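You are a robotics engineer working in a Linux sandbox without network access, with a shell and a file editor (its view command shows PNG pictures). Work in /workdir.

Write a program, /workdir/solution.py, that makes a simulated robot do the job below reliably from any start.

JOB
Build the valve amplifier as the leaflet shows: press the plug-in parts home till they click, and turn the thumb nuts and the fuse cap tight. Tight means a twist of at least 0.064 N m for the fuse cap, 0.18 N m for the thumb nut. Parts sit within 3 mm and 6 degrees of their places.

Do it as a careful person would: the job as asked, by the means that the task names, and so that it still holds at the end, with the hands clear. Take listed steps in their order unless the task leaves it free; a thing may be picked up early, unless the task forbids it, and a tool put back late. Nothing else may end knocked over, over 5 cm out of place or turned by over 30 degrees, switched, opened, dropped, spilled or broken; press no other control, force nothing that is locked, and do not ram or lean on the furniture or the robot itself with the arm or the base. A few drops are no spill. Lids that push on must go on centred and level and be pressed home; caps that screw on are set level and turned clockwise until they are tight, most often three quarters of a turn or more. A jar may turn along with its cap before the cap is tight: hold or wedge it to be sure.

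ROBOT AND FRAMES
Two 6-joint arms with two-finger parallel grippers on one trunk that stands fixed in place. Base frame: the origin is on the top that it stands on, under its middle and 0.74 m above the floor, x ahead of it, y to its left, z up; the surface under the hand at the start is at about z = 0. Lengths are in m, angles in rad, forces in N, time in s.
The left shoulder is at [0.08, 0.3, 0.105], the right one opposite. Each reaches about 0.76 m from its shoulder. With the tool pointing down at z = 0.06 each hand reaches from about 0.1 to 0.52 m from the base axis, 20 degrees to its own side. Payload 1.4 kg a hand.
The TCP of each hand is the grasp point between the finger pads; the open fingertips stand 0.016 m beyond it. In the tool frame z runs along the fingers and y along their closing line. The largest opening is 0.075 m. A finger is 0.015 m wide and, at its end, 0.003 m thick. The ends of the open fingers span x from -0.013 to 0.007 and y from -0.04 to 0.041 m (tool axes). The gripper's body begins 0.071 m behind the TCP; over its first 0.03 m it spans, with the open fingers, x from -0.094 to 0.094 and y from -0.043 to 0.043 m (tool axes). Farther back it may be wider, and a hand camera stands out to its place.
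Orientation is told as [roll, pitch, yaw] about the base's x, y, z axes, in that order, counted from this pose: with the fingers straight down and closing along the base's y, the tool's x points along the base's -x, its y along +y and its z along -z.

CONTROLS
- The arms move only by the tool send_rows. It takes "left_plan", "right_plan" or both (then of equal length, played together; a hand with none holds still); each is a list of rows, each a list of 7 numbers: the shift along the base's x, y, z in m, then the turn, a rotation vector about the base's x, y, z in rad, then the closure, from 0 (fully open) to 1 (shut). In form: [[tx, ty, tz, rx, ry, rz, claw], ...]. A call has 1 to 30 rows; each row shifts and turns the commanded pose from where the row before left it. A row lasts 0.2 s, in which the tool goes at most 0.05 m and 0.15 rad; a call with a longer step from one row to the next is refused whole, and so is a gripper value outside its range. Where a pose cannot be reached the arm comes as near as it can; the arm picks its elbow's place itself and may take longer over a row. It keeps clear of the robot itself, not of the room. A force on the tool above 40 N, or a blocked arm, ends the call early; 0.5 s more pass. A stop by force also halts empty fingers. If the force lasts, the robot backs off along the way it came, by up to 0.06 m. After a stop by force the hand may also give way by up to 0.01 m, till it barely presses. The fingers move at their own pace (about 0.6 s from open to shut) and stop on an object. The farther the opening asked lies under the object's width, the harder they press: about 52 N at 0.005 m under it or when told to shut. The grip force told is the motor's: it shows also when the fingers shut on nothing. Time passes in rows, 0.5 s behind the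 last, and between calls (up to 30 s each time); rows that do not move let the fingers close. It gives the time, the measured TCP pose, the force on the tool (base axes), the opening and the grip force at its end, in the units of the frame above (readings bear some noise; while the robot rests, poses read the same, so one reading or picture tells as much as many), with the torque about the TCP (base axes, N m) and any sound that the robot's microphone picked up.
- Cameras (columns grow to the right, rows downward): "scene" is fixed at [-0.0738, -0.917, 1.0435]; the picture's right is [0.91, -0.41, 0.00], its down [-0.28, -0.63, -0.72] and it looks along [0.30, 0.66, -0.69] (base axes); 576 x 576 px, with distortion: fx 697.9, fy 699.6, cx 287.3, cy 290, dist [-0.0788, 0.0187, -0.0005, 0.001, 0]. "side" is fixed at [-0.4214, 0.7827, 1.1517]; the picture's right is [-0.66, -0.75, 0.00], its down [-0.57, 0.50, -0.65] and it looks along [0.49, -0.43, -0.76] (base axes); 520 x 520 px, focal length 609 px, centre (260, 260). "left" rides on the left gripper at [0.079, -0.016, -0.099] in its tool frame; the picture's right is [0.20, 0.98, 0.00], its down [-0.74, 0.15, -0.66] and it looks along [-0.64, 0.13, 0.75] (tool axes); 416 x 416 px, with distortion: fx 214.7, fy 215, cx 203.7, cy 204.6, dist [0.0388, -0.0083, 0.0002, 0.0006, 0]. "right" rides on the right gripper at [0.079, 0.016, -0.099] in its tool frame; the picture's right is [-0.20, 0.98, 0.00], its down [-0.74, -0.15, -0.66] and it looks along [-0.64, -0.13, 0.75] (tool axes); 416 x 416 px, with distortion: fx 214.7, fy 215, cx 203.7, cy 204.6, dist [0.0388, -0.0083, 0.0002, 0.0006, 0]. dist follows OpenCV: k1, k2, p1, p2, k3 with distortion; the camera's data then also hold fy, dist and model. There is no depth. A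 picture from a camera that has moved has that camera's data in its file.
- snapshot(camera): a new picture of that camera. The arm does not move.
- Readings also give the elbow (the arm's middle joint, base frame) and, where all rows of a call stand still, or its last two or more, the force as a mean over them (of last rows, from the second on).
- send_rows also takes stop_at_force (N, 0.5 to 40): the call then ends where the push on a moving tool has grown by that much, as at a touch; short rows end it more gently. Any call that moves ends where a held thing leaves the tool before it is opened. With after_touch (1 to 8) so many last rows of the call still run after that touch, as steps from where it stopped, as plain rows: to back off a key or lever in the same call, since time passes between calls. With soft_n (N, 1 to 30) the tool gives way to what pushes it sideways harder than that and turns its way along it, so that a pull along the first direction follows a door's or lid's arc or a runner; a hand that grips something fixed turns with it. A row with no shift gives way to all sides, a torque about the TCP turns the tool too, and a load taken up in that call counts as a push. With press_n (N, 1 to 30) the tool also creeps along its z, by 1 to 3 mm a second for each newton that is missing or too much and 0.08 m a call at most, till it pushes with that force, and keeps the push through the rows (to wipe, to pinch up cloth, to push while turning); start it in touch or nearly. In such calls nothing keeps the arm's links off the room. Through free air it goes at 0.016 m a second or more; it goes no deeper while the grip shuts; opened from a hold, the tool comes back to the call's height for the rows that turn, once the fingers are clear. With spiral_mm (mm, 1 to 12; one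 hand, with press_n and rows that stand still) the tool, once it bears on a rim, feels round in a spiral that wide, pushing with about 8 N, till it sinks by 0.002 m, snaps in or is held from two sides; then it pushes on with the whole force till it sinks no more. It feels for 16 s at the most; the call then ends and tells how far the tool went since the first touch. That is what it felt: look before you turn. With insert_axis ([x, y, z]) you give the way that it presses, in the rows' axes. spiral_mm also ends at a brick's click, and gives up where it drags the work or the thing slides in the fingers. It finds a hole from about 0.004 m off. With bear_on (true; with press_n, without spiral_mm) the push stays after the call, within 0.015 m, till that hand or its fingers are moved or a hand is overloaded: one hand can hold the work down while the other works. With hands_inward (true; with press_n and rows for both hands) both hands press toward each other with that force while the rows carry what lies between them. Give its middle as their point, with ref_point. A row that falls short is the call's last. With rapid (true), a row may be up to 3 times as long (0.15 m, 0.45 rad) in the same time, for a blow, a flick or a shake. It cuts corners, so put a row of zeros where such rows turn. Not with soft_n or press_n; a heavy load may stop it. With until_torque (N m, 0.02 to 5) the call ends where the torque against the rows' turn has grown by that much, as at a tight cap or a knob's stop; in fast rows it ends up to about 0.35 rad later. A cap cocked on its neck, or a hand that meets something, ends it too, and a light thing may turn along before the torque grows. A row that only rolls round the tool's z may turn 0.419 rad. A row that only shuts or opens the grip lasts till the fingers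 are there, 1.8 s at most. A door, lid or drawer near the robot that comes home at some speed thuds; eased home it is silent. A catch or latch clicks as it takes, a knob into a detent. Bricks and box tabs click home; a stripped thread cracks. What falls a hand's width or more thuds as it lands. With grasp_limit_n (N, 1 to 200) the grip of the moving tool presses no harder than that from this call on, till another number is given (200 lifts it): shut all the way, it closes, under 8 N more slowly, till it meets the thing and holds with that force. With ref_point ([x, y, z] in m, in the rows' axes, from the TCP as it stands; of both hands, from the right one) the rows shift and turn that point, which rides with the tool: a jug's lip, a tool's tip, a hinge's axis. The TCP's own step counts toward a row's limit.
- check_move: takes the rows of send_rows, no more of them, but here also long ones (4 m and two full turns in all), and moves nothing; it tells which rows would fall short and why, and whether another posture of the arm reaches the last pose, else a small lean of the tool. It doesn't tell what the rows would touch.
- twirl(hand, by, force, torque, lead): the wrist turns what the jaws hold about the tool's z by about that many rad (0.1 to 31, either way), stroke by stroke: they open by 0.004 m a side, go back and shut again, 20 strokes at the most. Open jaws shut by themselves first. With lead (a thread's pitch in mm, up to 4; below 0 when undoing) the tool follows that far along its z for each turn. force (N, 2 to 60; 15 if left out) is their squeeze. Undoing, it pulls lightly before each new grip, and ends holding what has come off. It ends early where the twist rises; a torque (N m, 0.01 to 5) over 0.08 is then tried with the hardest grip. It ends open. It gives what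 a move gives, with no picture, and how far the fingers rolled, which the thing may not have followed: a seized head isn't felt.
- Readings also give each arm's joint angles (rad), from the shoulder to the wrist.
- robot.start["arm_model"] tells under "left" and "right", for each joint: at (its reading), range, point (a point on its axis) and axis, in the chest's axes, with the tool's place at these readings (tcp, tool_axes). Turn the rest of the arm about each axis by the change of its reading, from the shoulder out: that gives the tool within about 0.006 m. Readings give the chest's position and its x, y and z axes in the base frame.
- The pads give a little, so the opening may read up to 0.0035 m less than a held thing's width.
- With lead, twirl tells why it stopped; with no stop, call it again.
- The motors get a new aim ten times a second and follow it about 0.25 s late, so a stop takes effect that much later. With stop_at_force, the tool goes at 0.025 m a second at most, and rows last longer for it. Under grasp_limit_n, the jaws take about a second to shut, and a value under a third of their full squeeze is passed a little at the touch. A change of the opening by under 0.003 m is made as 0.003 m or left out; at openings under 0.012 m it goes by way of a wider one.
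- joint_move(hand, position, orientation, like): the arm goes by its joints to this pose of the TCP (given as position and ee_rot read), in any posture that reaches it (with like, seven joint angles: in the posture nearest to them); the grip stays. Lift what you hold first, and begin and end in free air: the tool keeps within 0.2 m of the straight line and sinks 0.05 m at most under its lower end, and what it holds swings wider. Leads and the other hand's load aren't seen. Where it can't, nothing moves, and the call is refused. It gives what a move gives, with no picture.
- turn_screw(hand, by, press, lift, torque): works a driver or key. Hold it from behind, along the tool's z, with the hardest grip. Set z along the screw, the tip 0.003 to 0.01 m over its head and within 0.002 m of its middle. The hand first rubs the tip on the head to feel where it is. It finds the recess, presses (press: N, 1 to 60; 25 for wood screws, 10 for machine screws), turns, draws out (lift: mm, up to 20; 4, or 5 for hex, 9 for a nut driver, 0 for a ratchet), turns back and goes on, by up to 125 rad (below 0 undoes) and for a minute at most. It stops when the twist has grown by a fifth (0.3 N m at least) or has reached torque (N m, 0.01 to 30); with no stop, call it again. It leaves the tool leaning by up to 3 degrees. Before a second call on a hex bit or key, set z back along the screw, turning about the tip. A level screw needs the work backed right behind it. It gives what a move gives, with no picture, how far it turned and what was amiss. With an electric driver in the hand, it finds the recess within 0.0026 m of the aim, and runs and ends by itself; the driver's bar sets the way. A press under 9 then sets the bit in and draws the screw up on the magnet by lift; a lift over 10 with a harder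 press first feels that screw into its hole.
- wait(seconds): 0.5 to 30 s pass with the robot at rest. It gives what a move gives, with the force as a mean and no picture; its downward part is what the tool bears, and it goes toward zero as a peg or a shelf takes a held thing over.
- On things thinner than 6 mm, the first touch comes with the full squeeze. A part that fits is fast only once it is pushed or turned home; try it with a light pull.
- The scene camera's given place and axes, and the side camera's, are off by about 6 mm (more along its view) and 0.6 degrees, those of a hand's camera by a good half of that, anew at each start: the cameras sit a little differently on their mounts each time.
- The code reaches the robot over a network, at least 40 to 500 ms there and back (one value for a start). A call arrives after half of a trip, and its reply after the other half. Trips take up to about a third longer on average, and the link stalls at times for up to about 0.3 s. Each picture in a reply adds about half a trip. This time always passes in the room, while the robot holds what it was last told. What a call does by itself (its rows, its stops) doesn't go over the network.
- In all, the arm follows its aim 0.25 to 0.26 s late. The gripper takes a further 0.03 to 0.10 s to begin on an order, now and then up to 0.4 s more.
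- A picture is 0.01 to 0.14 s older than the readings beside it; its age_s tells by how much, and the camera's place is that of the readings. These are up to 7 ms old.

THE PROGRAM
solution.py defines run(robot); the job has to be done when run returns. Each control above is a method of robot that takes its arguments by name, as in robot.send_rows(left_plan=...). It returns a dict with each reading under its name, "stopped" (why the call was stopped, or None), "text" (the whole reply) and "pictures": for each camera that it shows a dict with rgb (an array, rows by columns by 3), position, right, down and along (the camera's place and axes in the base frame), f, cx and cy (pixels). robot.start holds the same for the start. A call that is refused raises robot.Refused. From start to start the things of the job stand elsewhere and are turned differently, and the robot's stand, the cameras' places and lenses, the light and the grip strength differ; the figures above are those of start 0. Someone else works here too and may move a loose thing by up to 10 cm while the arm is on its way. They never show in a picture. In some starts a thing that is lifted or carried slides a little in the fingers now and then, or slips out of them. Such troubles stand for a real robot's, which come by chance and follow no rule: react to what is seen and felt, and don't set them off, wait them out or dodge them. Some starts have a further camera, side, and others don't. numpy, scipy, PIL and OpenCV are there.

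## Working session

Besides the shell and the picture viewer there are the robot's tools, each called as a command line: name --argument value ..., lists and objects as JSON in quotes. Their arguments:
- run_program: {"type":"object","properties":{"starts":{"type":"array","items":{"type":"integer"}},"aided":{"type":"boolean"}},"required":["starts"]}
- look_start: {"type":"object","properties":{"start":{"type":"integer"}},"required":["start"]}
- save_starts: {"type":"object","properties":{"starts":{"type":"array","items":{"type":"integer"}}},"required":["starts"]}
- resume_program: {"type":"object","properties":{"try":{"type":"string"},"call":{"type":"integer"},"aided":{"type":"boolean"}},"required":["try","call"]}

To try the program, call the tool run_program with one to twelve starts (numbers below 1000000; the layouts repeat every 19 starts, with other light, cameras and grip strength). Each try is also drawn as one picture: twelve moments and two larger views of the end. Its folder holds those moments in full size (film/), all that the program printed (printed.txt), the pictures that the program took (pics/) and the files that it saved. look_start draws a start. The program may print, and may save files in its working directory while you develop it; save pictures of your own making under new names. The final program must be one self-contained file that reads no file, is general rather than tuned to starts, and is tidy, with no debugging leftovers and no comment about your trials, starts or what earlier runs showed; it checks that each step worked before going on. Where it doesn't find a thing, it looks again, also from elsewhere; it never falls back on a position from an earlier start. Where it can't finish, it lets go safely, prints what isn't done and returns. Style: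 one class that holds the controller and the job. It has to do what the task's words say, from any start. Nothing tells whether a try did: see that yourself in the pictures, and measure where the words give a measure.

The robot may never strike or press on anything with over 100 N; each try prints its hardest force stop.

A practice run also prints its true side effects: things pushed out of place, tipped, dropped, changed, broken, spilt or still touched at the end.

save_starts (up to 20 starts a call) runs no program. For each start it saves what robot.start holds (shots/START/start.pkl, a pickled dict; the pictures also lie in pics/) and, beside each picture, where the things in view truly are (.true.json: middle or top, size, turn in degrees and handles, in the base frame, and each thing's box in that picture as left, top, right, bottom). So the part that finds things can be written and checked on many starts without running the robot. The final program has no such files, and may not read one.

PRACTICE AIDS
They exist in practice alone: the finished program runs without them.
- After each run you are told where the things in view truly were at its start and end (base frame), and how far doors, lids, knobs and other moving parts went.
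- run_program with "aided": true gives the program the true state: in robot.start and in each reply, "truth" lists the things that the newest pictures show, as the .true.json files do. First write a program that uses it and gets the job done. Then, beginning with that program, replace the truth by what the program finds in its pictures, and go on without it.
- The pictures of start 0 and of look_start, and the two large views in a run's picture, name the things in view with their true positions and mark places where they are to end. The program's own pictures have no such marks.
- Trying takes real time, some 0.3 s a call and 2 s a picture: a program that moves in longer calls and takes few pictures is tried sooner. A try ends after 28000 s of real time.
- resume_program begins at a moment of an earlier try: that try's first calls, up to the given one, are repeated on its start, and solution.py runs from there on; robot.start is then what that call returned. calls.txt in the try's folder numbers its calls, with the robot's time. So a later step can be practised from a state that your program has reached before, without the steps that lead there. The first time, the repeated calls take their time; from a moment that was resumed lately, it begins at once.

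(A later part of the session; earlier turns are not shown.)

View /workdir/v/a.png

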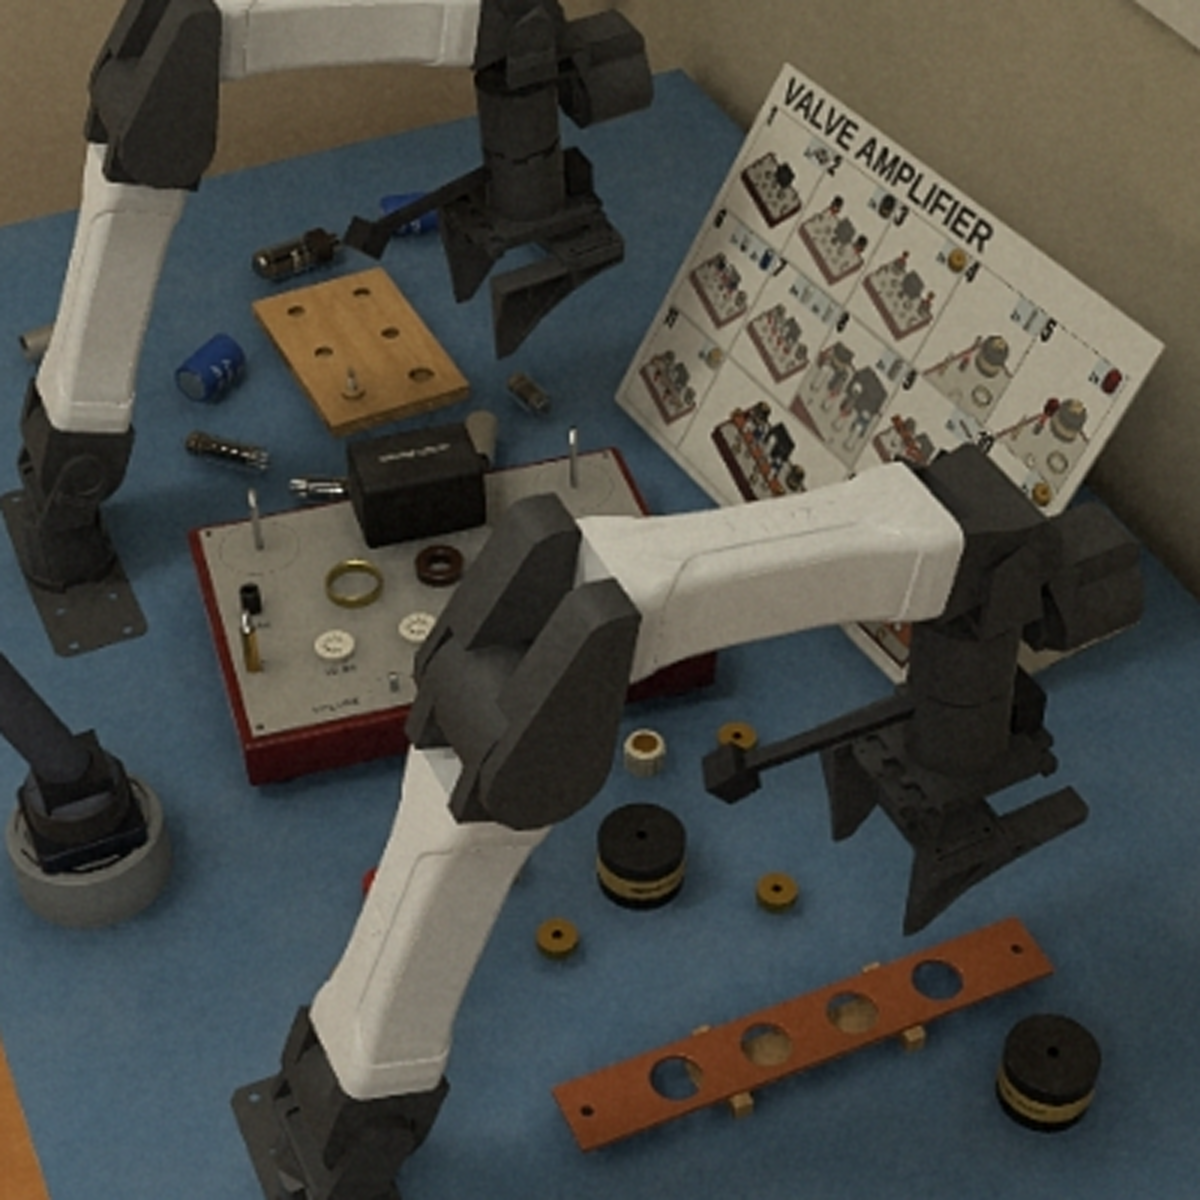

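View /workdir/v/b.png

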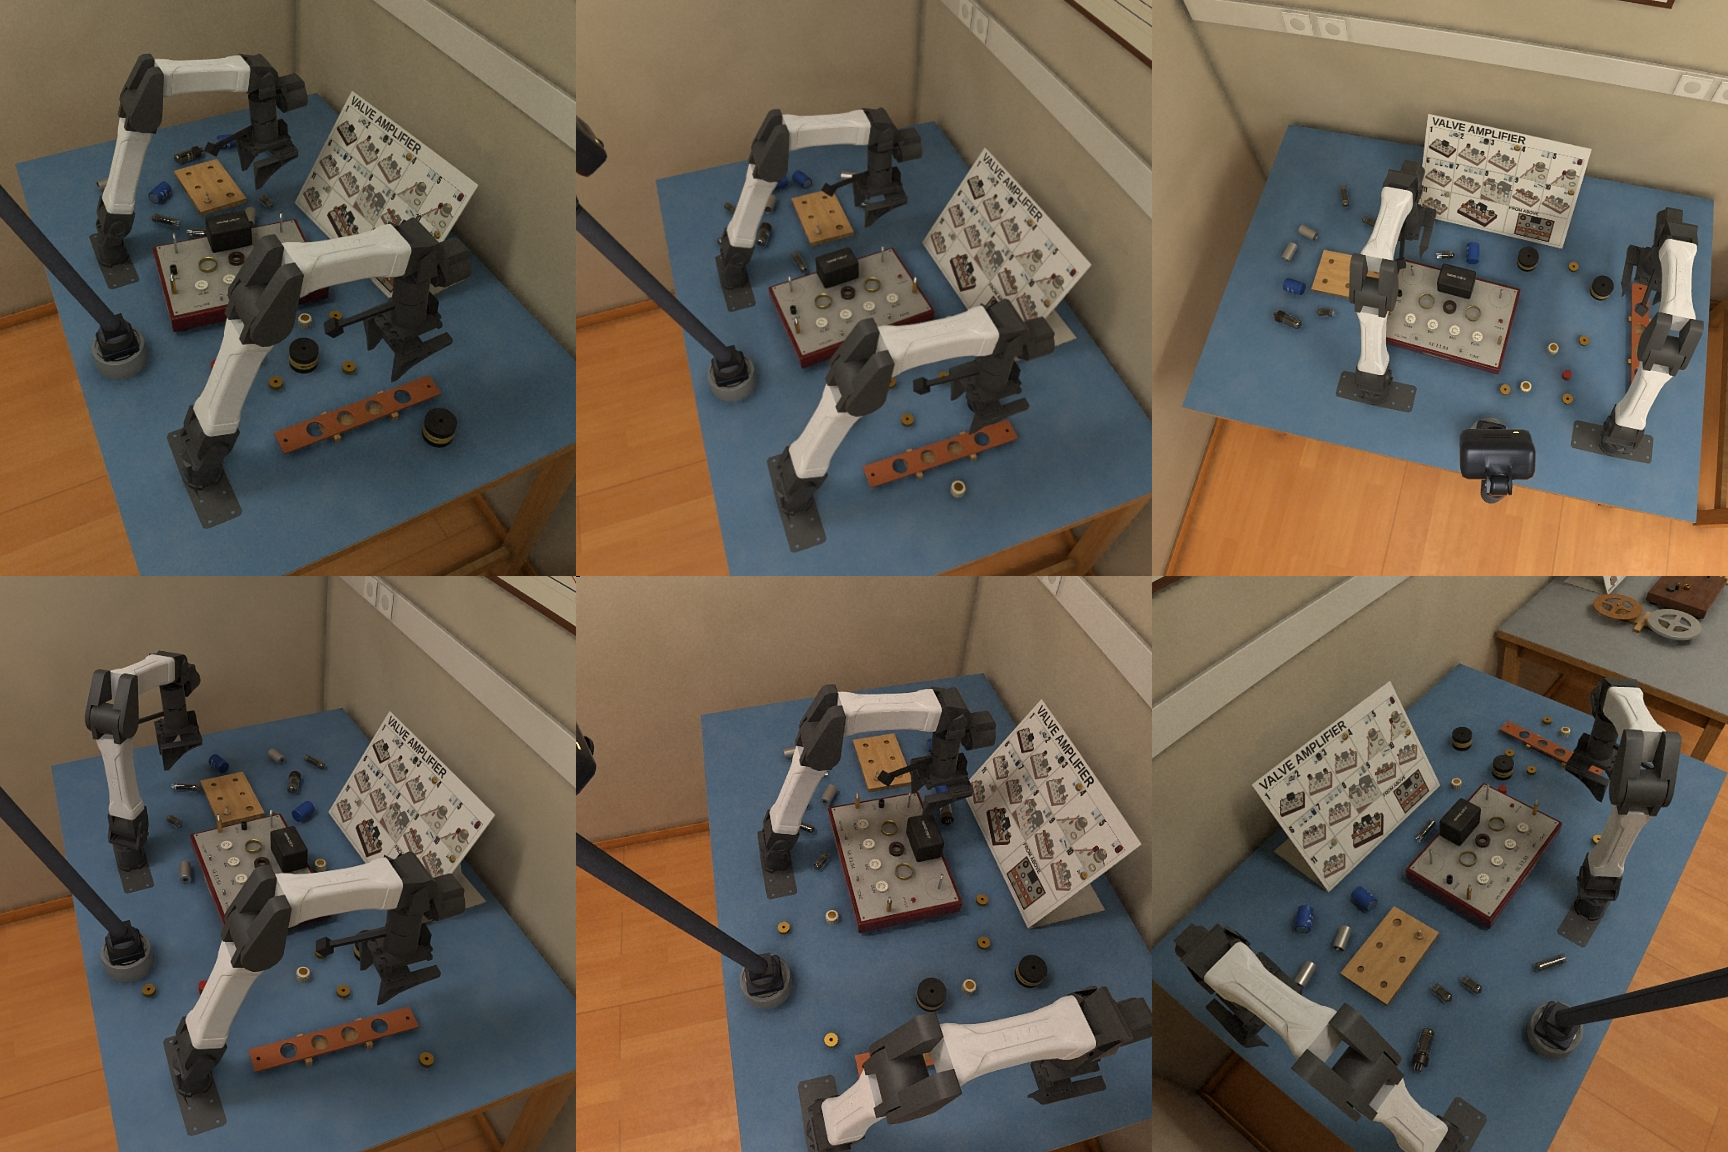

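View /workdir/v/c.png

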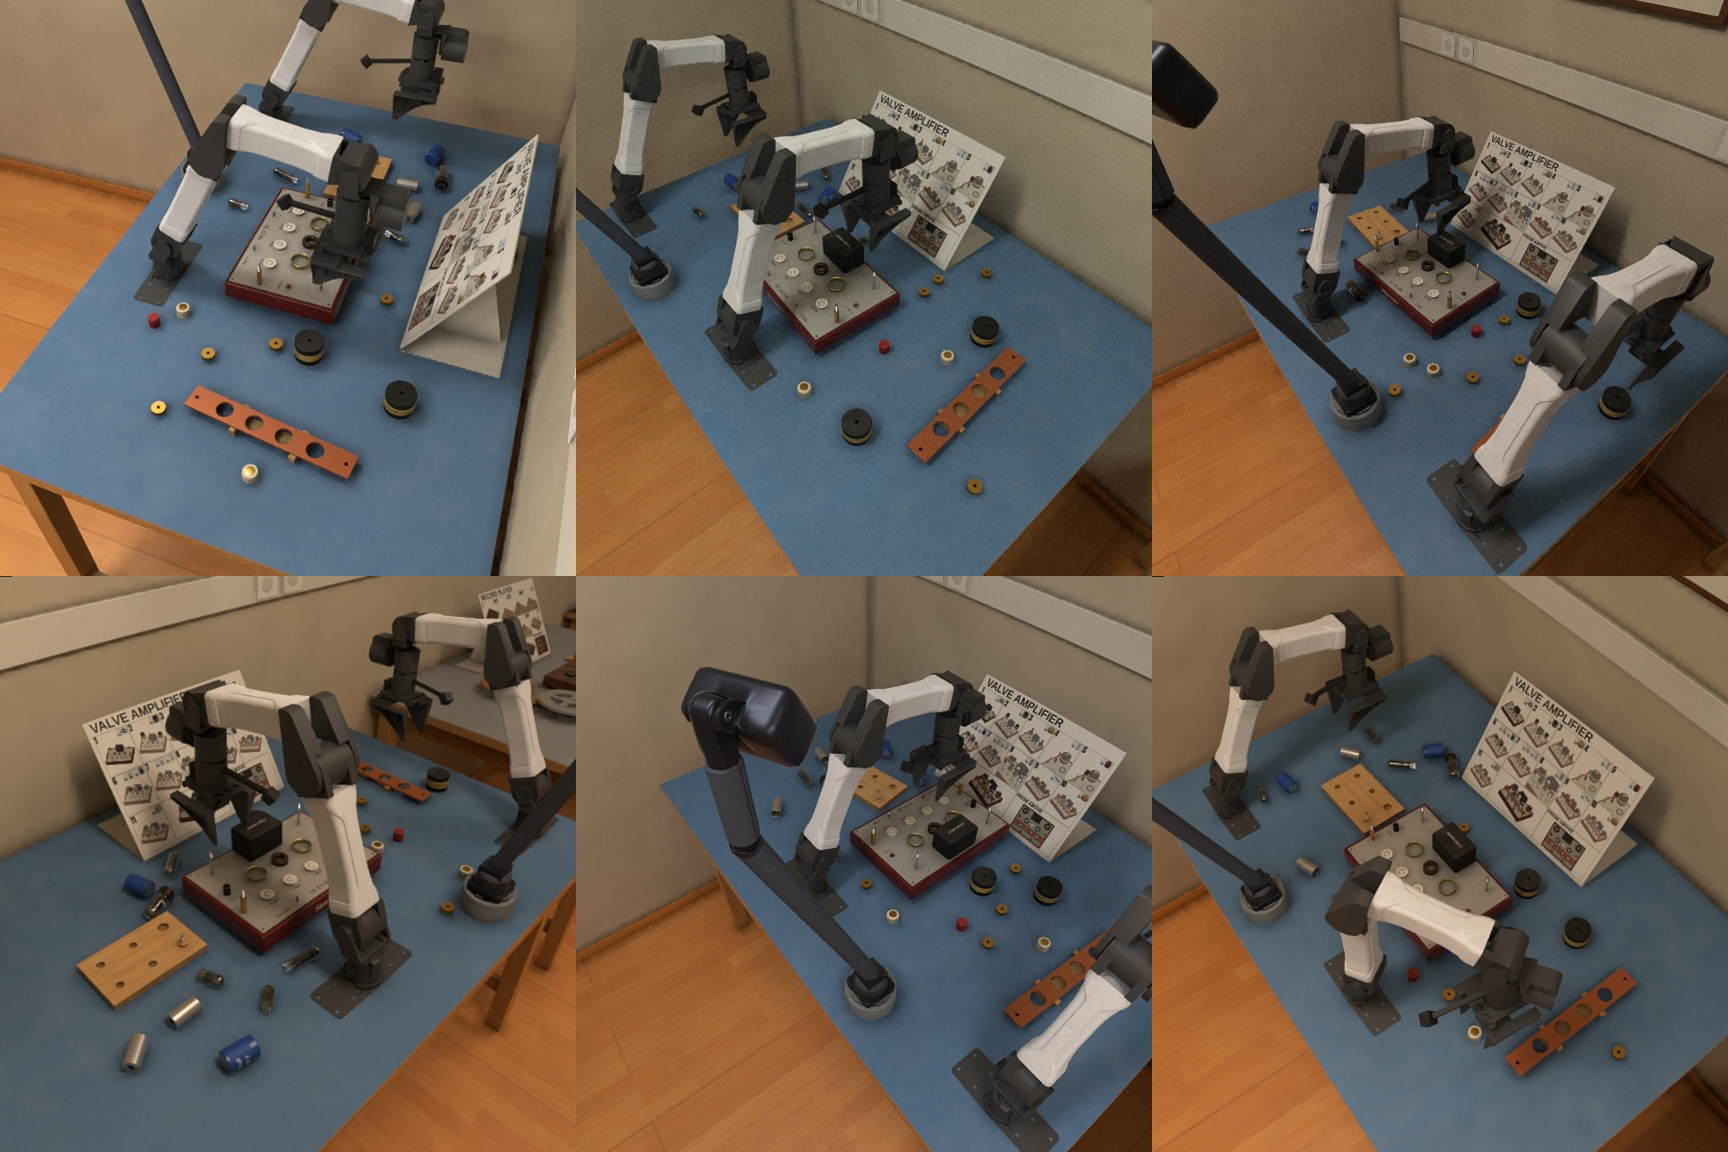

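```bash
cd /workdir; python3 -c "
import json,glob,pickle
for n in range(19):
    T={}
    for f in glob.glob(f'shots/{n}/pics/*.true.json'):
        for t in json.load(open(f))['things']:
            T[(t['name'],tuple(t['centre']))]=t
    s=pickle.load(open(f'shots/{n}/start.pkl','rb'))
    print('---',n,len(T),list(s['pictures']),s['left_position'],s['right_position'],s['pictures']['scene']['position'],s['pictures']['side']['position'] if 'side' in s['pictures'] else '')
    if n<6:
      for k in sorted(T):
        t=T[k];print('  ',t['name'],t['centre'],t['size'],t['yaw'],t['tilt'],{a:b for a,b in t.items() if a not in ('name','centre','size','yaw','tilt','box','foot_top_z')})
    else:
      print('  ',[(t['centre'][:2],t['yaw']) for k,t in sorted(T.items()) if k[0] in ('amplifier chassis','valve guard','ceramic fuse')])
"
```

```text
--- 0 16 ['scene', 'right', 'left', 'side'] [0.3995, 0.2963, 0.1302] [0.3995, -0.297, 0.1302] [-0.0738 -0.917   1.0435] [-0.4214  0.7827  1.1517]
   amplifier chassis [0.29, 0.108, 0.055] [0.33, 0.23, 0.11] -7.0 0 {}
   capacitor [0.455, 0.614, 0.018] [0.035, 0.035, 0.052] -12.0 90 {}
   ceramic fuse [0.319, 0.387, 0.024] [0.006, 0.006, 0.032] -88.0 0 {}
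   fluted knob [0.366, -0.062, 0.01] [0.028, 0.028, 0.019] -146.0 0 {}
   fuse cap [0.161, -0.104, 0.012] [0.023, 0.023, 0.024] 77.0 0 {}
   input valve [0.26, 0.288, 0.011] [0.022, 0.021, 0.054] 60.0 90 {}
   input valve [0.451, 0.335, 0.011] [0.022, 0.021, 0.054] -170.0 90 {}
   output transformer [0.32, -0.152, 0.021] [0.056, 0.056, 0.042] 16.0 0 {}
   output transformer [0.466, -0.401, 0.021] [0.056, 0.056, 0.042] -89.0 0 {}
   output valve [0.204, 0.366, 0.011] [0.022, 0.021, 0.077] -134.0 90 {}
   output valve [0.554, 0.529, 0.011] [0.022, 0.021, 0.077] 10.0 90 {}
   rectifier valve [0.339, 0.598, 0.015] [0.032, 0.032, 0.086] -174.0 92 {}
   screening can [0.115, 0.566, 0.013] [0.027, 0.027, 0.05] 10.0 90 {}
   thumb nut [0.39, -0.207, 0.007] [0.026, 0.026, 0.014] 49.0 0 {}
   thumb nut [0.428, -0.078, 0.007] [0.026, 0.026, 0.014] -24.0 0 {}
   valve guard [0.356, -0.312, 0.017] [0.316, 0.046, 0.005] -1.0 0 {}
--- 1 16 ['scene', 'right', 'left', 'side'] [0.3997, 0.2963, 0.1303] [0.3998, -0.2969, 0.1308] [ 0.0439 -0.7988  1.1545] [ 0.6469 -0.4972  0.9059]
   amplifier chassis [0.304, 0.105, 0.055] [0.33, 0.23, 0.11] 5.0 0 {}
   capacitor [0.319, 0.609, 0.018] [0.035, 0.035, 0.052] 111.0 90 {}
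   ceramic fuse [0.303, 0.382, 0.024] [0.006, 0.006, 0.032] -89.0 0 {}
   fluted knob [0.512, -0.009, 0.01] [0.028, 0.028, 0.019] 175.0 0 {}
   fuse cap [0.388, -0.078, 0.012] [0.023, 0.023, 0.024] -172.0 0 {}
   input valve [0.064, 0.445, 0.011] [0.022, 0.021, 0.054] -69.0 90 {}
   input valve [0.1, 0.562, 0.011] [0.022, 0.021, 0.054] -154.0 90 {}
   output transformer [0.488, -0.224, 0.021] [0.056, 0.056, 0.042] -65.0 0 {}
   output valve [0.229, 0.294, 0.011] [0.022, 0.021, 0.077] 9.0 90 {}
   output valve [0.47, 0.439, 0.011] [0.022, 0.021, 0.077] -130.0 90 {}
   rectifier valve [0.164, 0.421, 0.015] [0.032, 0.032, 0.086] -116.0 92 {}
   screening can [0.208, 0.54, 0.013] [0.027, 0.027, 0.05] 61.0 90 {}
   screening can [0.457, 0.579, 0.013] [0.027, 0.027, 0.05] 153.0 90 {}
   thumb nut [0.437, -0.145, 0.007] [0.026, 0.026, 0.014] -154.0 0 {}
   thumb nut [0.452, -0.072, 0.007] [0.026, 0.026, 0.014] -138.0 0 {}
   valve guard [0.36, -0.31, 0.017] [0.316, 0.046, 0.005] 0.0 0 {}
--- 2 16 ['scene', 'right', 'left', 'side'] [0.3995, 0.2965, 0.1299] [0.3993, -0.298, 0.1304] [-0.2332  0.0436  1.4902] [-0.4039 -1.0637  1.3425]
   amplifier chassis [0.29, 0.162, 0.055] [0.33, 0.23, 0.11] -94.0 0 {}
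   capacitor [0.286, 0.586, 0.018] [0.035, 0.035, 0.052] -96.0 90 {}
   ceramic fuse [0.32, 0.38, 0.024] [0.006, 0.006, 0.032] -90.0 0 {}
   fluted knob [0.15, -0.067, 0.01] [0.028, 0.028, 0.019] -16.0 0 {}
   fuse cap [0.201, -0.165, 0.012] [0.023, 0.023, 0.024] -54.0 0 {}
   input valve [0.235, 0.484, 0.011] [0.022, 0.021, 0.054] -172.0 90 {}
   input valve [0.465, 0.205, 0.011] [0.022, 0.021, 0.054] 15.0 90 {}
   output transformer [0.453, -0.222, 0.021] [0.056, 0.056, 0.042] -156.0 0 {}
   output transformer [0.495, -0.015, 0.021] [0.056, 0.056, 0.042] 68.0 0 {}
   output valve [0.52, 0.429, 0.011] [0.022, 0.021, 0.077] 162.0 90 {}
   output valve [0.588, 0.532, 0.011] [0.022, 0.021, 0.077] -66.0 90 {}
   rectifier valve [0.191, 0.574, 0.015] [0.032, 0.032, 0.086] -101.0 92 {}
   screening can [0.384, 0.633, 0.013] [0.027, 0.027, 0.05] 170.0 90 {}
   thumb nut [0.131, -0.018, 0.007] [0.026, 0.026, 0.014] -22.0 0 {}
   thumb nut [0.141, -0.175, 0.007] [0.026, 0.026, 0.014] -22.0 0 {}
   valve guard [0.331, -0.339, 0.017] [0.316, 0.046, 0.005] 5.0 0 {}
--- 3 16 ['scene', 'right', 'left', 'side'] [0.1983, 0.5188, 0.1304] [0.3993, -0.297, 0.1309] [ 0.0224 -0.9105  1.0785] [ 0.4632 -1.2527  1.3355]
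   amplifier chassis [0.32, 0.13, 0.055] [0.33, 0.23, 0.11] -90.0 0 {}
   capacitor [0.503, 0.318, 0.018] [0.035, 0.035, 0.052] -151.0 90 {}
   ceramic fuse [0.32, 0.38, 0.024] [0.006, 0.006, 0.032] -90.0 0 {}
   fluted knob [0.473, 0.126, 0.01] [0.028, 0.028, 0.019] 165.0 0 {}
   fuse cap [0.129, -0.122, 0.012] [0.023, 0.023, 0.024] 62.0 0 {}
   input valve [0.187, 0.402, 0.011] [0.022, 0.021, 0.054] -147.0 90 {}
   input valve [0.417, 0.326, 0.011] [0.022, 0.021, 0.054] 122.0 90 {}
   output transformer [0.47, -0.142, 0.021] [0.056, 0.056, 0.042] 35.0 0 {}
   output transformer [0.491, 0.035, 0.021] [0.056, 0.056, 0.042] -49.0 0 {}
   output valve [0.248, 0.53, 0.011] [0.022, 0.021, 0.077] 64.0 90 {}
   output valve [0.613, 0.517, 0.011] [0.022, 0.021, 0.077] 26.0 90 {}
   rectifier valve [0.523, 0.443, 0.015] [0.032, 0.032, 0.086] -117.0 92 {}
   screening can [0.17, 0.209, 0.013] [0.027, 0.027, 0.05] -102.0 90 {}
   thumb nut [0.379, -0.114, 0.007] [0.026, 0.026, 0.014] -104.0 0 {}
   thumb nut [0.464, -0.41, 0.007] [0.026, 0.026, 0.014] -21.0 0 {}
   valve guard [0.325, -0.316, 0.017] [0.316, 0.046, 0.005] -3.0 0 {}
--- 4 16 ['scene', 'right', 'left', 'side'] [0.3996, 0.2963, 0.1332] [0.3996, -0.2967, 0.1307] [ 0.0904 -0.4107  0.9941] [0.6723 0.8526 1.2733]
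   amplifier chassis [0.32, 0.23, 0.055] [0.33, 0.23, 0.11] -90.0 0 {}
   capacitor [0.547, 0.575, 0.018] [0.035, 0.035, 0.052] -4.0 90 {}
   fluted knob [0.395, -0.101, 0.01] [0.028, 0.028, 0.019] 27.0 0 {}
   fuse cap [0.187, -0.276, 0.012] [0.023, 0.023, 0.024] -5.0 0 {}
   input valve [0.162, 0.267, 0.011] [0.022, 0.021, 0.054] -46.0 90 {}
   input valve [0.208, 0.549, 0.011] [0.022, 0.021, 0.054] -102.0 90 {}
   output transformer [0.312, -0.102, 0.021] [0.056, 0.056, 0.042] -147.0 0 {}
   output transformer [0.526, -0.104, 0.021] [0.056, 0.056, 0.042] -49.0 0 {}
   output valve [0.131, 0.452, 0.011] [0.022, 0.021, 0.077] 80.0 90 {}
   output valve [0.137, 0.382, 0.011] [0.022, 0.021, 0.077] 50.0 90 {}
   rectifier valve [0.495, 0.344, 0.015] [0.032, 0.032, 0.086] 78.0 92 {}
   screening can [0.156, 0.641, 0.013] [0.027, 0.027, 0.05] -177.0 90 {}
   screening can [0.22, 0.465, 0.013] [0.027, 0.027, 0.05] -123.0 90 {}
   thumb nut [0.103, -0.141, 0.007] [0.026, 0.026, 0.014] -170.0 0 {}
   thumb nut [0.458, -0.017, 0.007] [0.026, 0.026, 0.014] -127.0 0 {}
   valve guard [0.297, -0.209, 0.017] [0.316, 0.046, 0.005] -2.0 0 {}
--- 5 16 ['scene', 'right', 'left', 'side'] [0.3994, 0.2967, 0.1304] [0.1577, -0.5364, 0.1309] [0.0309 0.3495 0.9895] [-0.1271 -0.7717  0.9897]
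   amplifier chassis [0.328, -0.287, 0.055] [0.33, 0.23, 0.11] -91.0 0 {}
   capacitor [0.568, 0.089, 0.018] [0.035, 0.035, 0.052] -55.0 90 {}
   fluted knob [0.512, -0.442, 0.01] [0.028, 0.028, 0.019] -170.0 0 {}
   fuse cap [0.397, -0.486, 0.012] [0.023, 0.023, 0.024] -144.0 0 {}
   input valve [0.183, 0.008, 0.011] [0.022, 0.021, 0.054] -96.0 90 {}
   input valve [0.223, 0.056, 0.011] [0.022, 0.021, 0.054] -96.0 90 {}
   output transformer [0.435, -0.553, 0.021] [0.056, 0.056, 0.042] 167.0 0 {}
   output transformer [0.588, -0.588, 0.021] [0.056, 0.056, 0.042] 84.0 0 {}
   output valve [0.072, -0.125, 0.011] [0.022, 0.021, 0.077] 143.0 90 {}
   output valve [0.489, -0.269, 0.011] [0.022, 0.021, 0.077] 2.0 90 {}
   rectifier valve [0.191, 0.167, 0.015] [0.032, 0.032, 0.086] -71.0 92 {}
   screening can [0.469, 0.077, 0.013] [0.027, 0.027, 0.05] -70.0 90 {}
   screening can [0.48, 0.183, 0.013] [0.027, 0.027, 0.05] 101.0 90 {}
   thumb nut [0.121, -0.48, 0.007] [0.026, 0.026, 0.014] 160.0 0 {}
   thumb nut [0.37, -0.599, 0.007] [0.026, 0.026, 0.014] -7.0 0 {}
   valve guard [0.363, -0.699, 0.017] [0.316, 0.046, 0.005] -4.0 0 {}
--- 6 16 ['scene', 'right', 'left', 'side'] [0.3996, 0.2965, 0.1328] [0.3994, -0.2967, 0.1307] [ 0.6561 -1.1993  1.0366] [-0.2086  0.4996  1.2049]
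   [([0.32, -0.17], -90.0), ([0.406, -0.603], -7.0)]
--- 7 16 ['scene', 'right', 'left', 'side'] [0.3995, 0.2958, 0.119] [0.3996, -0.2965, 0.1306] [-0.1298 -0.9267  0.859 ] [ 0.0592 -0.347   1.1998]
   [([0.299, -0.259], -93.0), ([0.342, -0.699], 4.0)]
--- 8 16 ['scene', 'right', 'left', 'side'] [0.3997, 0.2965, 0.1305] [0.3991, -0.2972, 0.1308] [-0.1643 -0.4923  0.7892] [-0.1237  0.9122  0.7891]
   [([0.333, 0.228], -85.0), ([0.336, 0.464], -92.0), ([0.283, -0.212], 9.0)]
--- 9 16 ['scene', 'right', 'left', 'side'] [0.3973, 0.2968, 0.1313] [0.3993, -0.2967, 0.1305] [-0.303   0.8432  0.74  ] [-0.2582 -0.8874  0.9234]
   [([0.32, 0.23], -90.0), ([0.32, 0.48], -90.0), ([0.449, -0.23], -1.0)]
--- 10 16 ['scene', 'right', 'left', 'side'] [0.3999, 0.296, 0.1287] [0.3996, -0.2969, 0.1309] [-0.2626 -0.3306  0.8966] [0.0662 0.2745 1.1895]
   [([0.373, 0.24], -179.0), ([0.366, 0.437], -80.0), ([0.337, -0.215], -3.0)]
--- 11 16 ['scene', 'right', 'left', 'side'] [0.3992, 0.2969, 0.1145] [0.1688, -0.533, 0.1308] [-0.1488 -0.8558  1.2945] [ 0.6557 -0.7241  1.0141]
   [([0.32, -0.17], -90.0), ([0.362, -0.61], 0.0)]
--- 12 16 ['scene', 'right', 'left', 'side'] [0.3998, 0.2964, 0.1302] [0.3994, -0.297, 0.1305] [-0.2869  0.7801  0.803 ] [-0.173  -0.5502  0.8821]
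   [([0.325, 0.156], -171.0), ([0.326, 0.37], -96.0), ([0.382, -0.292], 4.0)]
--- 13 16 ['scene', 'right', 'left', 'side'] [0.3996, 0.2965, 0.1306] [0.3996, -0.2971, 0.1306] [-0.2331  0.3822  0.8947] [-0.1839 -1.1502  1.0919]
   [([0.32, -0.17], -90.0), ([0.304, 0.065], -91.0), ([0.383, -0.638], -14.0)]
--- 14 16 ['scene', 'right', 'left', 'side'] [0.3993, 0.296, 0.1225] [0.3996, -0.297, 0.1307] [ 0.3778 -1.1604  0.7805] [ 0.0815 -0.4074  1.2254]
   [([0.306, -0.265], -90.0), ([0.318, -0.031], -95.0), ([0.389, -0.741], -25.0)]
--- 15 16 ['scene', 'right', 'left', 'side'] [0.3996, 0.2966, 0.1307] [0.1572, -0.5371, 0.1315] [ 0.6471 -1.0051  0.6746] [-0.2505  0.4376  1.2479]
   [([0.379, -0.145], -91.0), ([0.421, -0.598], -11.0)]
--- 16 16 ['scene', 'right', 'left', 'side'] [0.3997, 0.2972, 0.1303] [0.3993, -0.2968, 0.1304] [-0.2998 -0.586   1.2851] [-0.1237 -0.9214  0.503 ]
   [([0.32, -0.07], -90.0), ([0.299, -0.487], -2.0)]
--- 17 16 ['scene', 'right', 'left', 'side'] [0.3998, 0.2966, 0.1304] [0.4001, -0.2966, 0.1307] [-0.1221 -0.9774  1.0156] [-0.2768  0.7029  0.7537]
   [([0.258, 0.012], 71.0), ([0.462, -0.42], 0.0)]
--- 18 16 ['scene', 'right', 'left', 'side'] [0.3992, 0.2969, 0.1242] [0.3992, -0.2968, 0.1318] [0.5396 0.6139 1.0053] [-0.1861 -0.6068  1.2838]
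   [([0.311, 0.03], -89.0), ([0.32, 0.28], -90.0), ([0.342, -0.403], 0.0)]
```

look_start --start 2

```text
t: 0.0
left_position: [0.3995, 0.2965, 0.1299]
left_ee_rot: [-0.007, -0.009, 0.011]
left_contact_force: [-1.0, -0.5, -0.2]
left_ft_torque: [-0.02, -0.03, -0.03]
left_width: 0.075
left_grip_force: 0.1
left_joint angles: [0.005, 0.433, 0.0, 1.276, 1.424, 1.564, 0.014]
left_elbow: [0.191, 0.2991, 0.3451]
right_position: [0.3993, -0.298, 0.1304]
right_ee_rot: [0.007, -0.007, 0.007]
right_contact_force: [0.0, 0.0, 0.8]
right_ft_torque: [-0.02, 0.0, -0.02]
right_width: 0.075
right_grip_force: 0.1
right_joint angles: [0.003, 0.433, 0.0, 1.272, 1.429, 1.564, -0.003]
right_elbow: [0.1911, -0.2999, 0.345]
chest position: [0.0001, -0.0001, 0.105]
chest axes: [[1.0, 0.0, 0.0], [0.0, 1.0, 0.0], [0.0, 0.0, 1.0]]
pictures: runs/002_start2/pics/000_scene.png, runs/002_start2/pics/000_right.png, runs/002_start2/pics/000_left.png, runs/002_start2/pics/000_side.png
```

View /workdir/runs/002_start2/pics/000_scene.png

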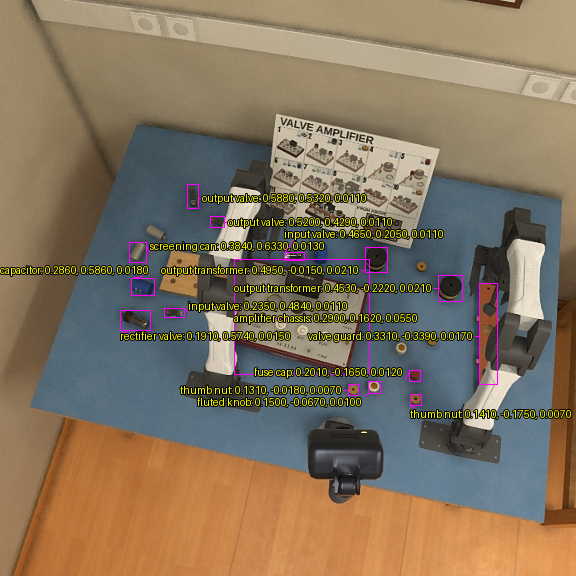

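```bash
cd /workdir; python3 -c "
import pickle,cv2,numpy as np
ims=[]
for n in range(12,19):
    s=pickle.load(open(f'shots/{n}/start.pkl','rb'))
    ims.append(s['pictures']['scene']['rgb'][...,::-1])
ims.append(ims[0]*0)
cv2.imwrite('v/b.png',np.vstack([np.hstack(ims[i:i+4]) for i in (0,4)]))
"; ls -R runs | head -30
```

```text
runs:
002_start2

runs/002_start2:
pics

runs/002_start2/pics:
000_left.json
000_left.png
000_right.json
000_right.png
000_scene.json
000_scene.png
000_side.json
000_side.png
```

View /workdir/v/b.png

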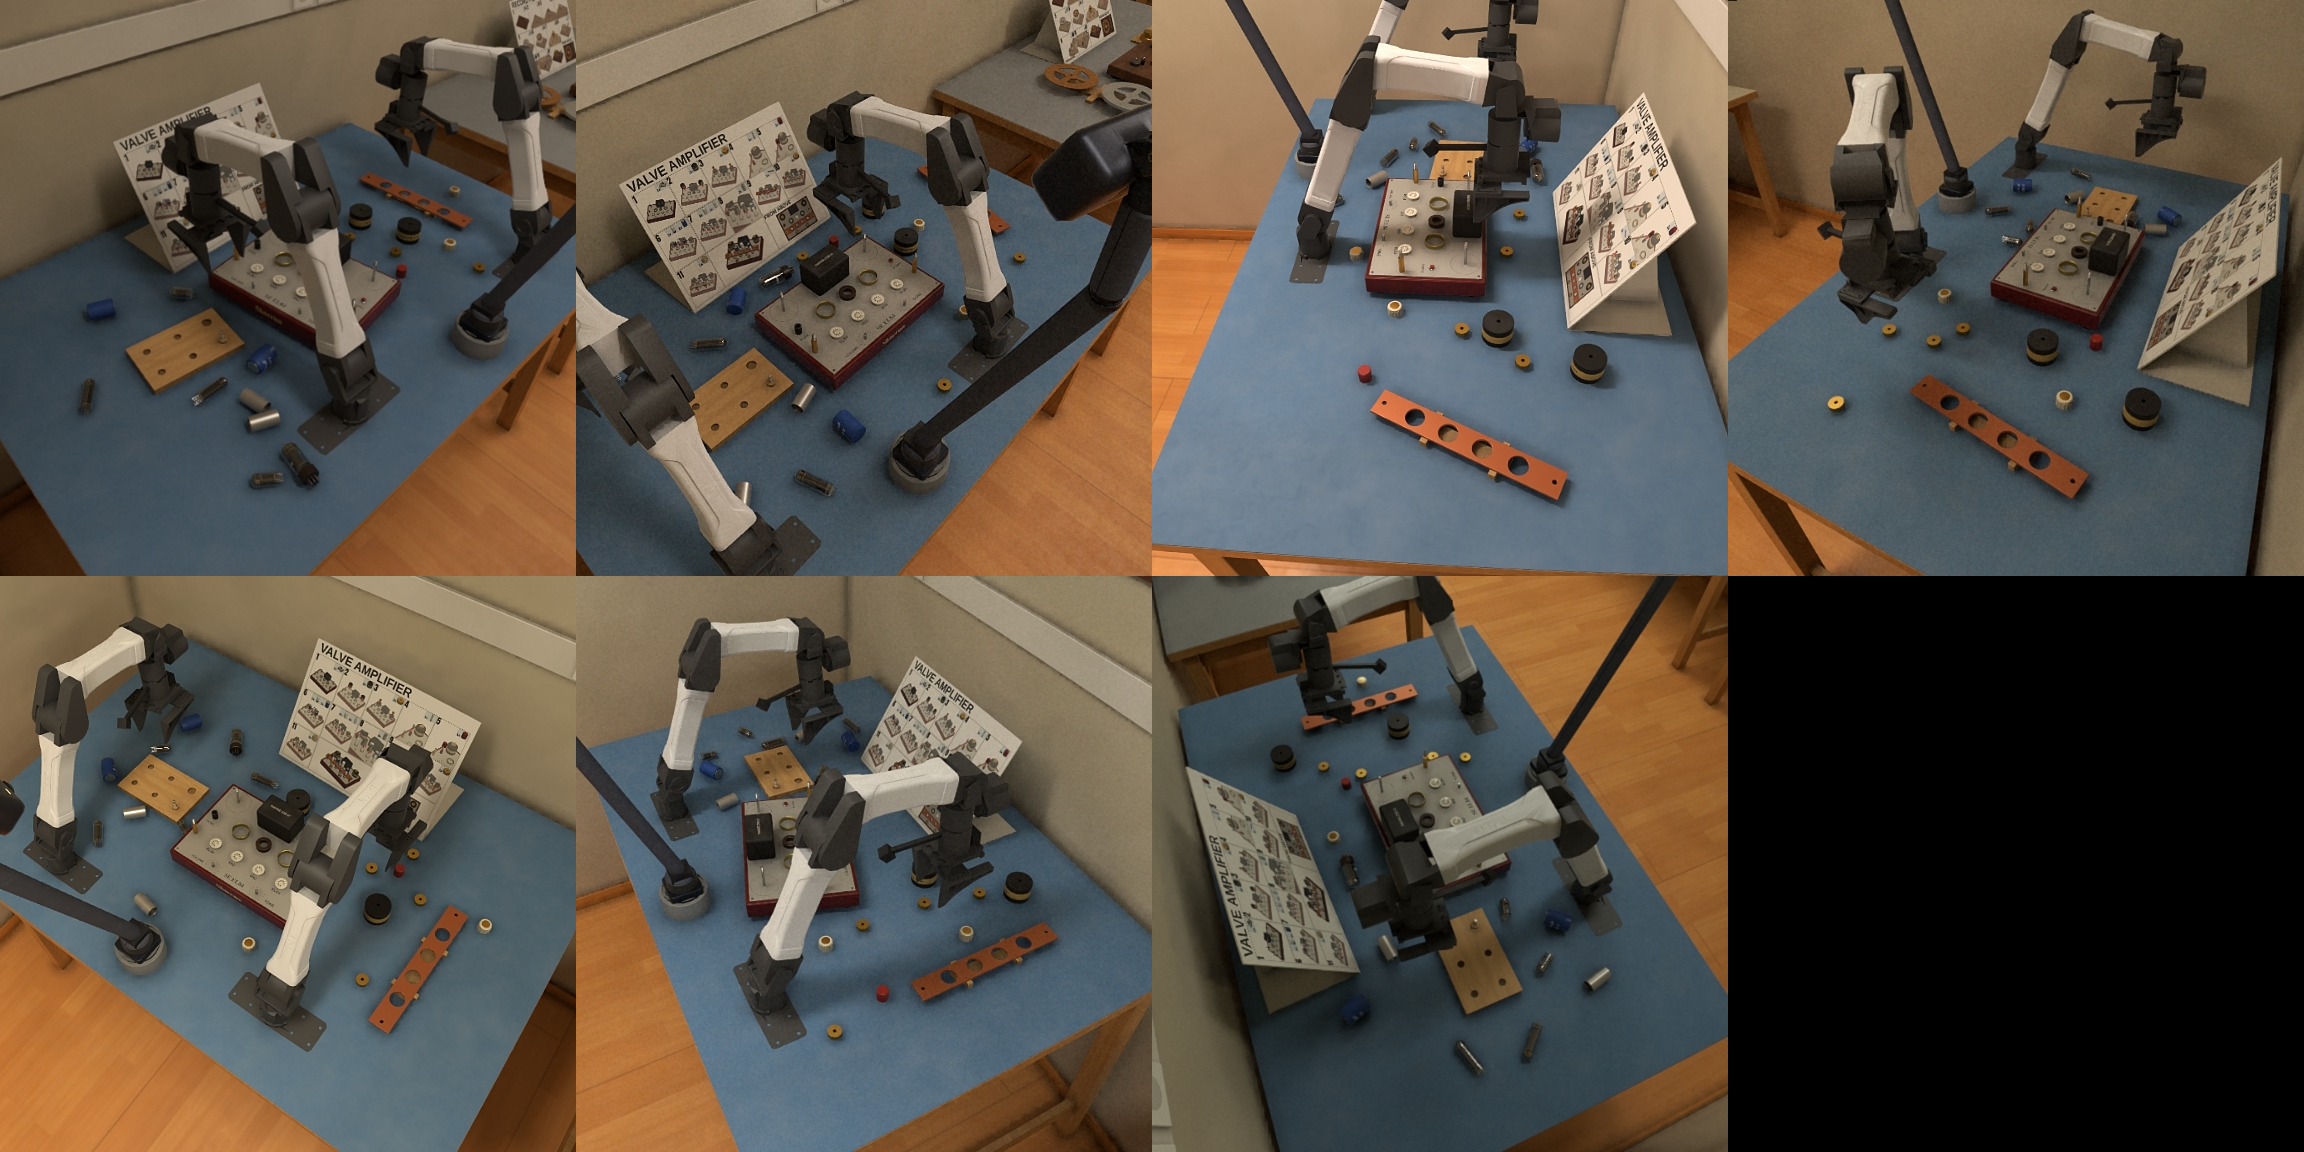

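```bash
cd /workdir; cat > dev/lib0.py <<'EOF'
import numpy as np, cv2, pickle, json, time, math
from scipy.spatial.transform import Rotation as Rot
R0=np.diag([-1.,1,-1])
def rot(ax,a): return Rot.from_rotvec(np.asarray(ax,float)*a).as_matrix()
def rx(a): return rot([1,0,0],a)
def ry(a): return rot([0,1,0],a)
def rz(a): return rot([0,0,1],a)
def rpy2R(r): return Rot.from_euler('xyz',r).as_matrix()@R0
def R2rpy(R): return Rot.from_matrix(R@R0.T).as_euler('xyz')
BASE={'left':np.array([.06,.3,.105]),'right':np.array([.06,-.3,.105])}
def ik(hand,p,R):
    w=np.asarray(p)-0.1668*R[:,2]-BASE[hand]
    az=math.atan2(w[1],w[0]); r=math.hypot(w[0],w[1])-0.02
    M=rz(-az)@R
    z=M[:,2]
    sw=math.asin(np.clip(z[1],-1,1)); pitch=math.atan2(z[0],z[2])%(2*math.pi)
    a,b=r-0.0737*math.sin(pitch),w[2]-0.0737*math.cos(pitch)
    d=math.hypot(a,b); L1,L2=0.264,0.2522
    c=(d*d-L1*L1-L2*L2)/(2*L1*L2)
    if abs(c)>1: return None
    e=math.acos(c); q2=math.atan2(a,b)-math.atan2(L2*math.sin(e),L1+L2*c)
    q4=e+0.2402; q5=pitch-q2-q4
    N=(ry(pitch)@rx(-sw)).T@M
    roll=math.atan2(N[1,0],N[0,0])
    q=np.array([az,q2,q4,q5,sw,roll])
    return q
LO=np.array([-2.5,-1.53,0.25,-1.536,-1.53,-2.05]);HI=np.array([2.5,2.05,3.05,1.536,1.53,2.05])
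def ok(q,m=0.03): return q is not None and np.all(q>LO+m) and np.all(q<HI-m)
class Rb:
    def __init__(s,robot):
        s.r=robot; s.last=robot.start; s.claw={'left':0,'right':0}; s.log=[]
    def pose(s,h): return np.array(s.last[h+'_position']),rpy2R(s.last[h+'_ee_rot'])
    def rows(s,h,rows,**kw):
        s.last=s.r.send_rows(**{h+'_plan':[list(map(float,r)) for r in rows]},**kw); return s.last
    def move(s,h,p,R,v=0.03,w=0.12,**kw):
        p0,Ra=s.pose(h); d=np.asarray(p)-p0; rv=Rot.from_matrix(R@Ra.T).as_rotvec()
        n=max(1,int(np.ceil(max(np.linalg.norm(d)/v,np.linalg.norm(rv)/w))))
        rows=[[*(d/n),*(rv/n),s.claw[h]]]*n
        for i in range(0,n,30): s.rows(h,rows[i:i+30],**kw)
    def jm(s,h,p,R):
        s.last=s.r.joint_move(hand=h,position=list(map(float,p)),orientation=list(map(float,R2rpy(R))))
    def snap(s,c,tag=''):
        t=time.time(); o=s.r.snapshot(camera=c); s.log.append((tag,c,o)); return o
    def save(s,name='log.pkl'): pickle.dump(s.log,open(name,'wb'))
def look_R(hand,along,up_az):
    """tool rotation so camera looks along `along` """
    pass
EOF
cat > dev/e1.py <<'EOF'
def run(robot):
    b=Rb(robot)
    print(json.dumps(robot.start.get('truth')))
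    h='left'
    t=time.time()
    for i in range(3):
        o=b.rows(h,[[0,0,0,0,0,0,0]]); print(o['t'],o[h+'_position'],o[h+'_ee_rot'],list(o['pictures']),time.time()-t)
    for i in range(6):
        o=b.rows(h,[[0,0,0.002,0,0,0,0]]); print(o['t'],o[h+'_position'],o[h+'_ee_rot'],list(o['pictures']),time.time()-t)
    print(o['text']); print(list(o))
    b.move(h,[.36,.3,.2],ry(-.5)@R0)
    for z,x in ((.27,.56),(.2,.52),(.13,.50)):
      for y in (.33,.25,.17,.09,.02,-0.05):
        az=math.atan2(y-.3,x)*.5
        R=rz(az-.2)@ry(-.75)@R0
        p=[x,y,z+.04]
        q=ik(h,p,R); print(p,q,ok(q))
        if not ok(q): continue
        b.move(h,p,R); print(b.last['t'],b.last[h+'_position'],b.last[h+'_joint angles'],b.last['stopped'],time.time()-t)
        b.snap(h)
    b.snap('scene')
    b.save()
EOF
cat dev/lib0.py dev/e1.py > solution.py
```

```text
(no output)
```

run_program --starts '[9]' --aided true

```text
start 9: the program ran to its end; ended at 36 s after 41 calls; force stops 0; side effects: none; picture: runs/003_start9/film.png
truly, at the start (base frame, m): amplifier chassis middle [0.32, 0.23, 0.055], turned -90.0 degrees; ceramic fuse middle [0.32, 0.48, 0.024], turned -90.0 degrees; output transformer middle [0.316, -0.311, 0.021], turned -125.0 degrees; output transformer middle [0.492, 0.146, 0.021], turned 162.0 degrees; valve guard middle [0.449, -0.23, 0.017], turned -1.0 degrees; rectifier valve middle [0.439, 0.447, 0.015], turned 113.0 degrees; fuse cap middle [0.251, -0.057, 0.012], turned 23.0 degrees; input valve middle [0.227, 0.492, 0.011], turned -71.0 degrees; output valve middle [0.522, 0.357, 0.011], turned -137.0 degrees; screening can middle [0.203, 0.568, 0.013], turned 93.0 degrees; capacitor middle [0.504, 0.447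, 0.018], turned 15.0 degrees; fluted knob middle [0.076, -0.052, 0.01], turned -92.0 degrees; thumb nut middle [0.548, -0.063, 0.007], turned 13.0 degrees; thumb nut middle [0.044, 0.066, 0.007], turned -172.0 degrees; input valve middle [0.132, 0.454, 0.011], turned 42.0 degrees; output valve middle [0.151, 0.352, 0.011], turned -8.0 degrees
truly, at the end (base frame, m): amplifier chassis middle [0.32, 0.23, 0.055], turned -90.0 degrees; ceramic fuse middle [0.32, 0.48, 0.024], turned -90.0 degrees; output transformer middle [0.316, -0.311, 0.021], turned -125.0 degrees; output transformer middle [0.492, 0.146, 0.021], turned 162.0 degrees; valve guard middle [0.449, -0.23, 0.017], turned -1.0 degrees; rectifier valve middle [0.439, 0.447, 0.015], turned 113.0 degrees; fuse cap middle [0.251, -0.057, 0.012], turned 23.0 degrees; input valve middle [0.227, 0.492, 0.011], turned -71.0 degrees; output valve middle [0.522, 0.357, 0.011], turned -137.0 degrees; screening can middle [0.203, 0.568, 0.013], turned 93.0 degrees; capacitor middle [0.504, 0.447, 0.018], turned 15.0 degrees; fluted knob middle [0.076, -0.052, 0.01], turned -92.0 degrees; thumb nut middle [0.548, -0.063, 0.007], turned 13.0 degrees; thumb nut middle [0.044, 0.066, 0.007], turned -172.0 degrees; input valve middle [0.132, 0.454, 0.011], turned 42.0 degrees; output valve middle [0.151, 0.352, 0.011], turned -8.0 degrees
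0.05, 0.31] None False
[0.52, 0.33, 0.24000000000000002] [ 0.14093719  0.13481086  1.47422801  0.80719977 -0.21087689  0.23184844] True
16.3 [0.5117, 0.3298, 0.2293] [-0.112, 0.304, 0.0, 1.159, 1.002, 1.396, -0.195] None 10.005823135375977
[0.52, 0.25, 0.24000000000000002] [-0.06309591  0.12690624  1.48644421  0.78680502 -0.12560364  0.13595822] True
17.9 [0.521, 0.249, 0.2431] [0.073, 0.293, 0.0, 1.152, 0.944, 1.431, -0.143] None 11.226584196090698
[0.52, 0.17, 0.24000000000000002] [-0.26075009  0.18041842  1.42572227  0.78640305 -0.04206954  0.04520059] True
19.5 [0.5238, 0.1689, 0.2462] [0.267, 0.356, 0.0, 1.065, 0.946, 1.534, -0.051] None 12.73374056816101
[0.52, 0.09, 0.24000000000000002] [-0.43880487  0.2939779   1.28364229  0.81452107  0.0319599  -0.03432501] True
21.2 [0.5212, 0.0891, 0.2408] [0.436, 0.503, 0.0, 0.86, 1.023, 1.606, 0.038] None 14.119820833206177
[0.52, 0.02, 0.24000000000000002] [-0.57341776  0.44713409  1.06968773  0.87876753  0.08606795 -0.09274931] True
22.8 [0.5218, 0.019, 0.2399] [0.565, 0.808, 0.0, 0.33, 1.25, 1.653, 0.089] None 15.441251516342163
[0.52, -0.05, 0.24000000000000002] [-0.6879063   0.6917791   0.67614655  1.03288063  0.13023419 -0.14105988] True
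24.1 [0.5188, 0.0185, 0.2404] [0.569, 0.824, 0.0, 0.29, 1.281, 1.656, 0.094] None 16.633103847503662
[0.5, 0.33, 0.17] [ 0.14903387  0.04359729  1.85275774  0.52100941 -0.2154825   0.23716954] True
27.5 [0.4951, 0.3317, 0.159] [-0.117, 0.175, 0.0, 1.611, 0.672, 1.401, -0.199] None 18.71674680709839
[0.5, 0.25, 0.17] [-0.06626704  0.03628894  1.86377308  0.49997593 -0.12474834  0.13501695] True
29.1 [0.5021, 0.2488, 0.1727] [0.077, 0.152, 0.0, 1.618, 0.614, 1.426, -0.155] None 20.153571605682373
[0.5, 0.17, 0.17] [-0.27414297  0.09020276  1.80781965  0.49427211 -0.03614576  0.03882647] True
30.8 [0.5026, 0.1691, 0.1749] [0.279, 0.206, 0.0, 1.55, 0.616, 1.539, -0.037] None 21.691820859909058
[0.5, 0.09, 0.17] [-0.45942836  0.19921878  1.68226123  0.51102938  0.04130355 -0.0443761 ] True
32.4 [0.5007, 0.0892, 0.1711] [0.457, 0.328, 0.0, 1.398, 0.663, 1.614, 0.04] None 23.03539538383484
[0.5, 0.02, 0.17] [-0.59768122  0.33465492  1.50857873  0.55343366  0.09691429 -0.10454761] True
34.0 [0.5004, 0.0194, 0.1707] [0.586, 0.48, 0.0, 1.182, 0.733, 1.656, 0.103] None 24.432751893997192
[0.5, -0.05, 0.17] [-0.71382784  0.51008808  1.25679122  0.63562064  0.14154291 -0.15356152] True
35.6 [0.4996, -0.0494, 0.17] [0.7, 0.688, 0.0, 0.855, 0.853, 1.702, 0.145] None 25.820753574371338
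```

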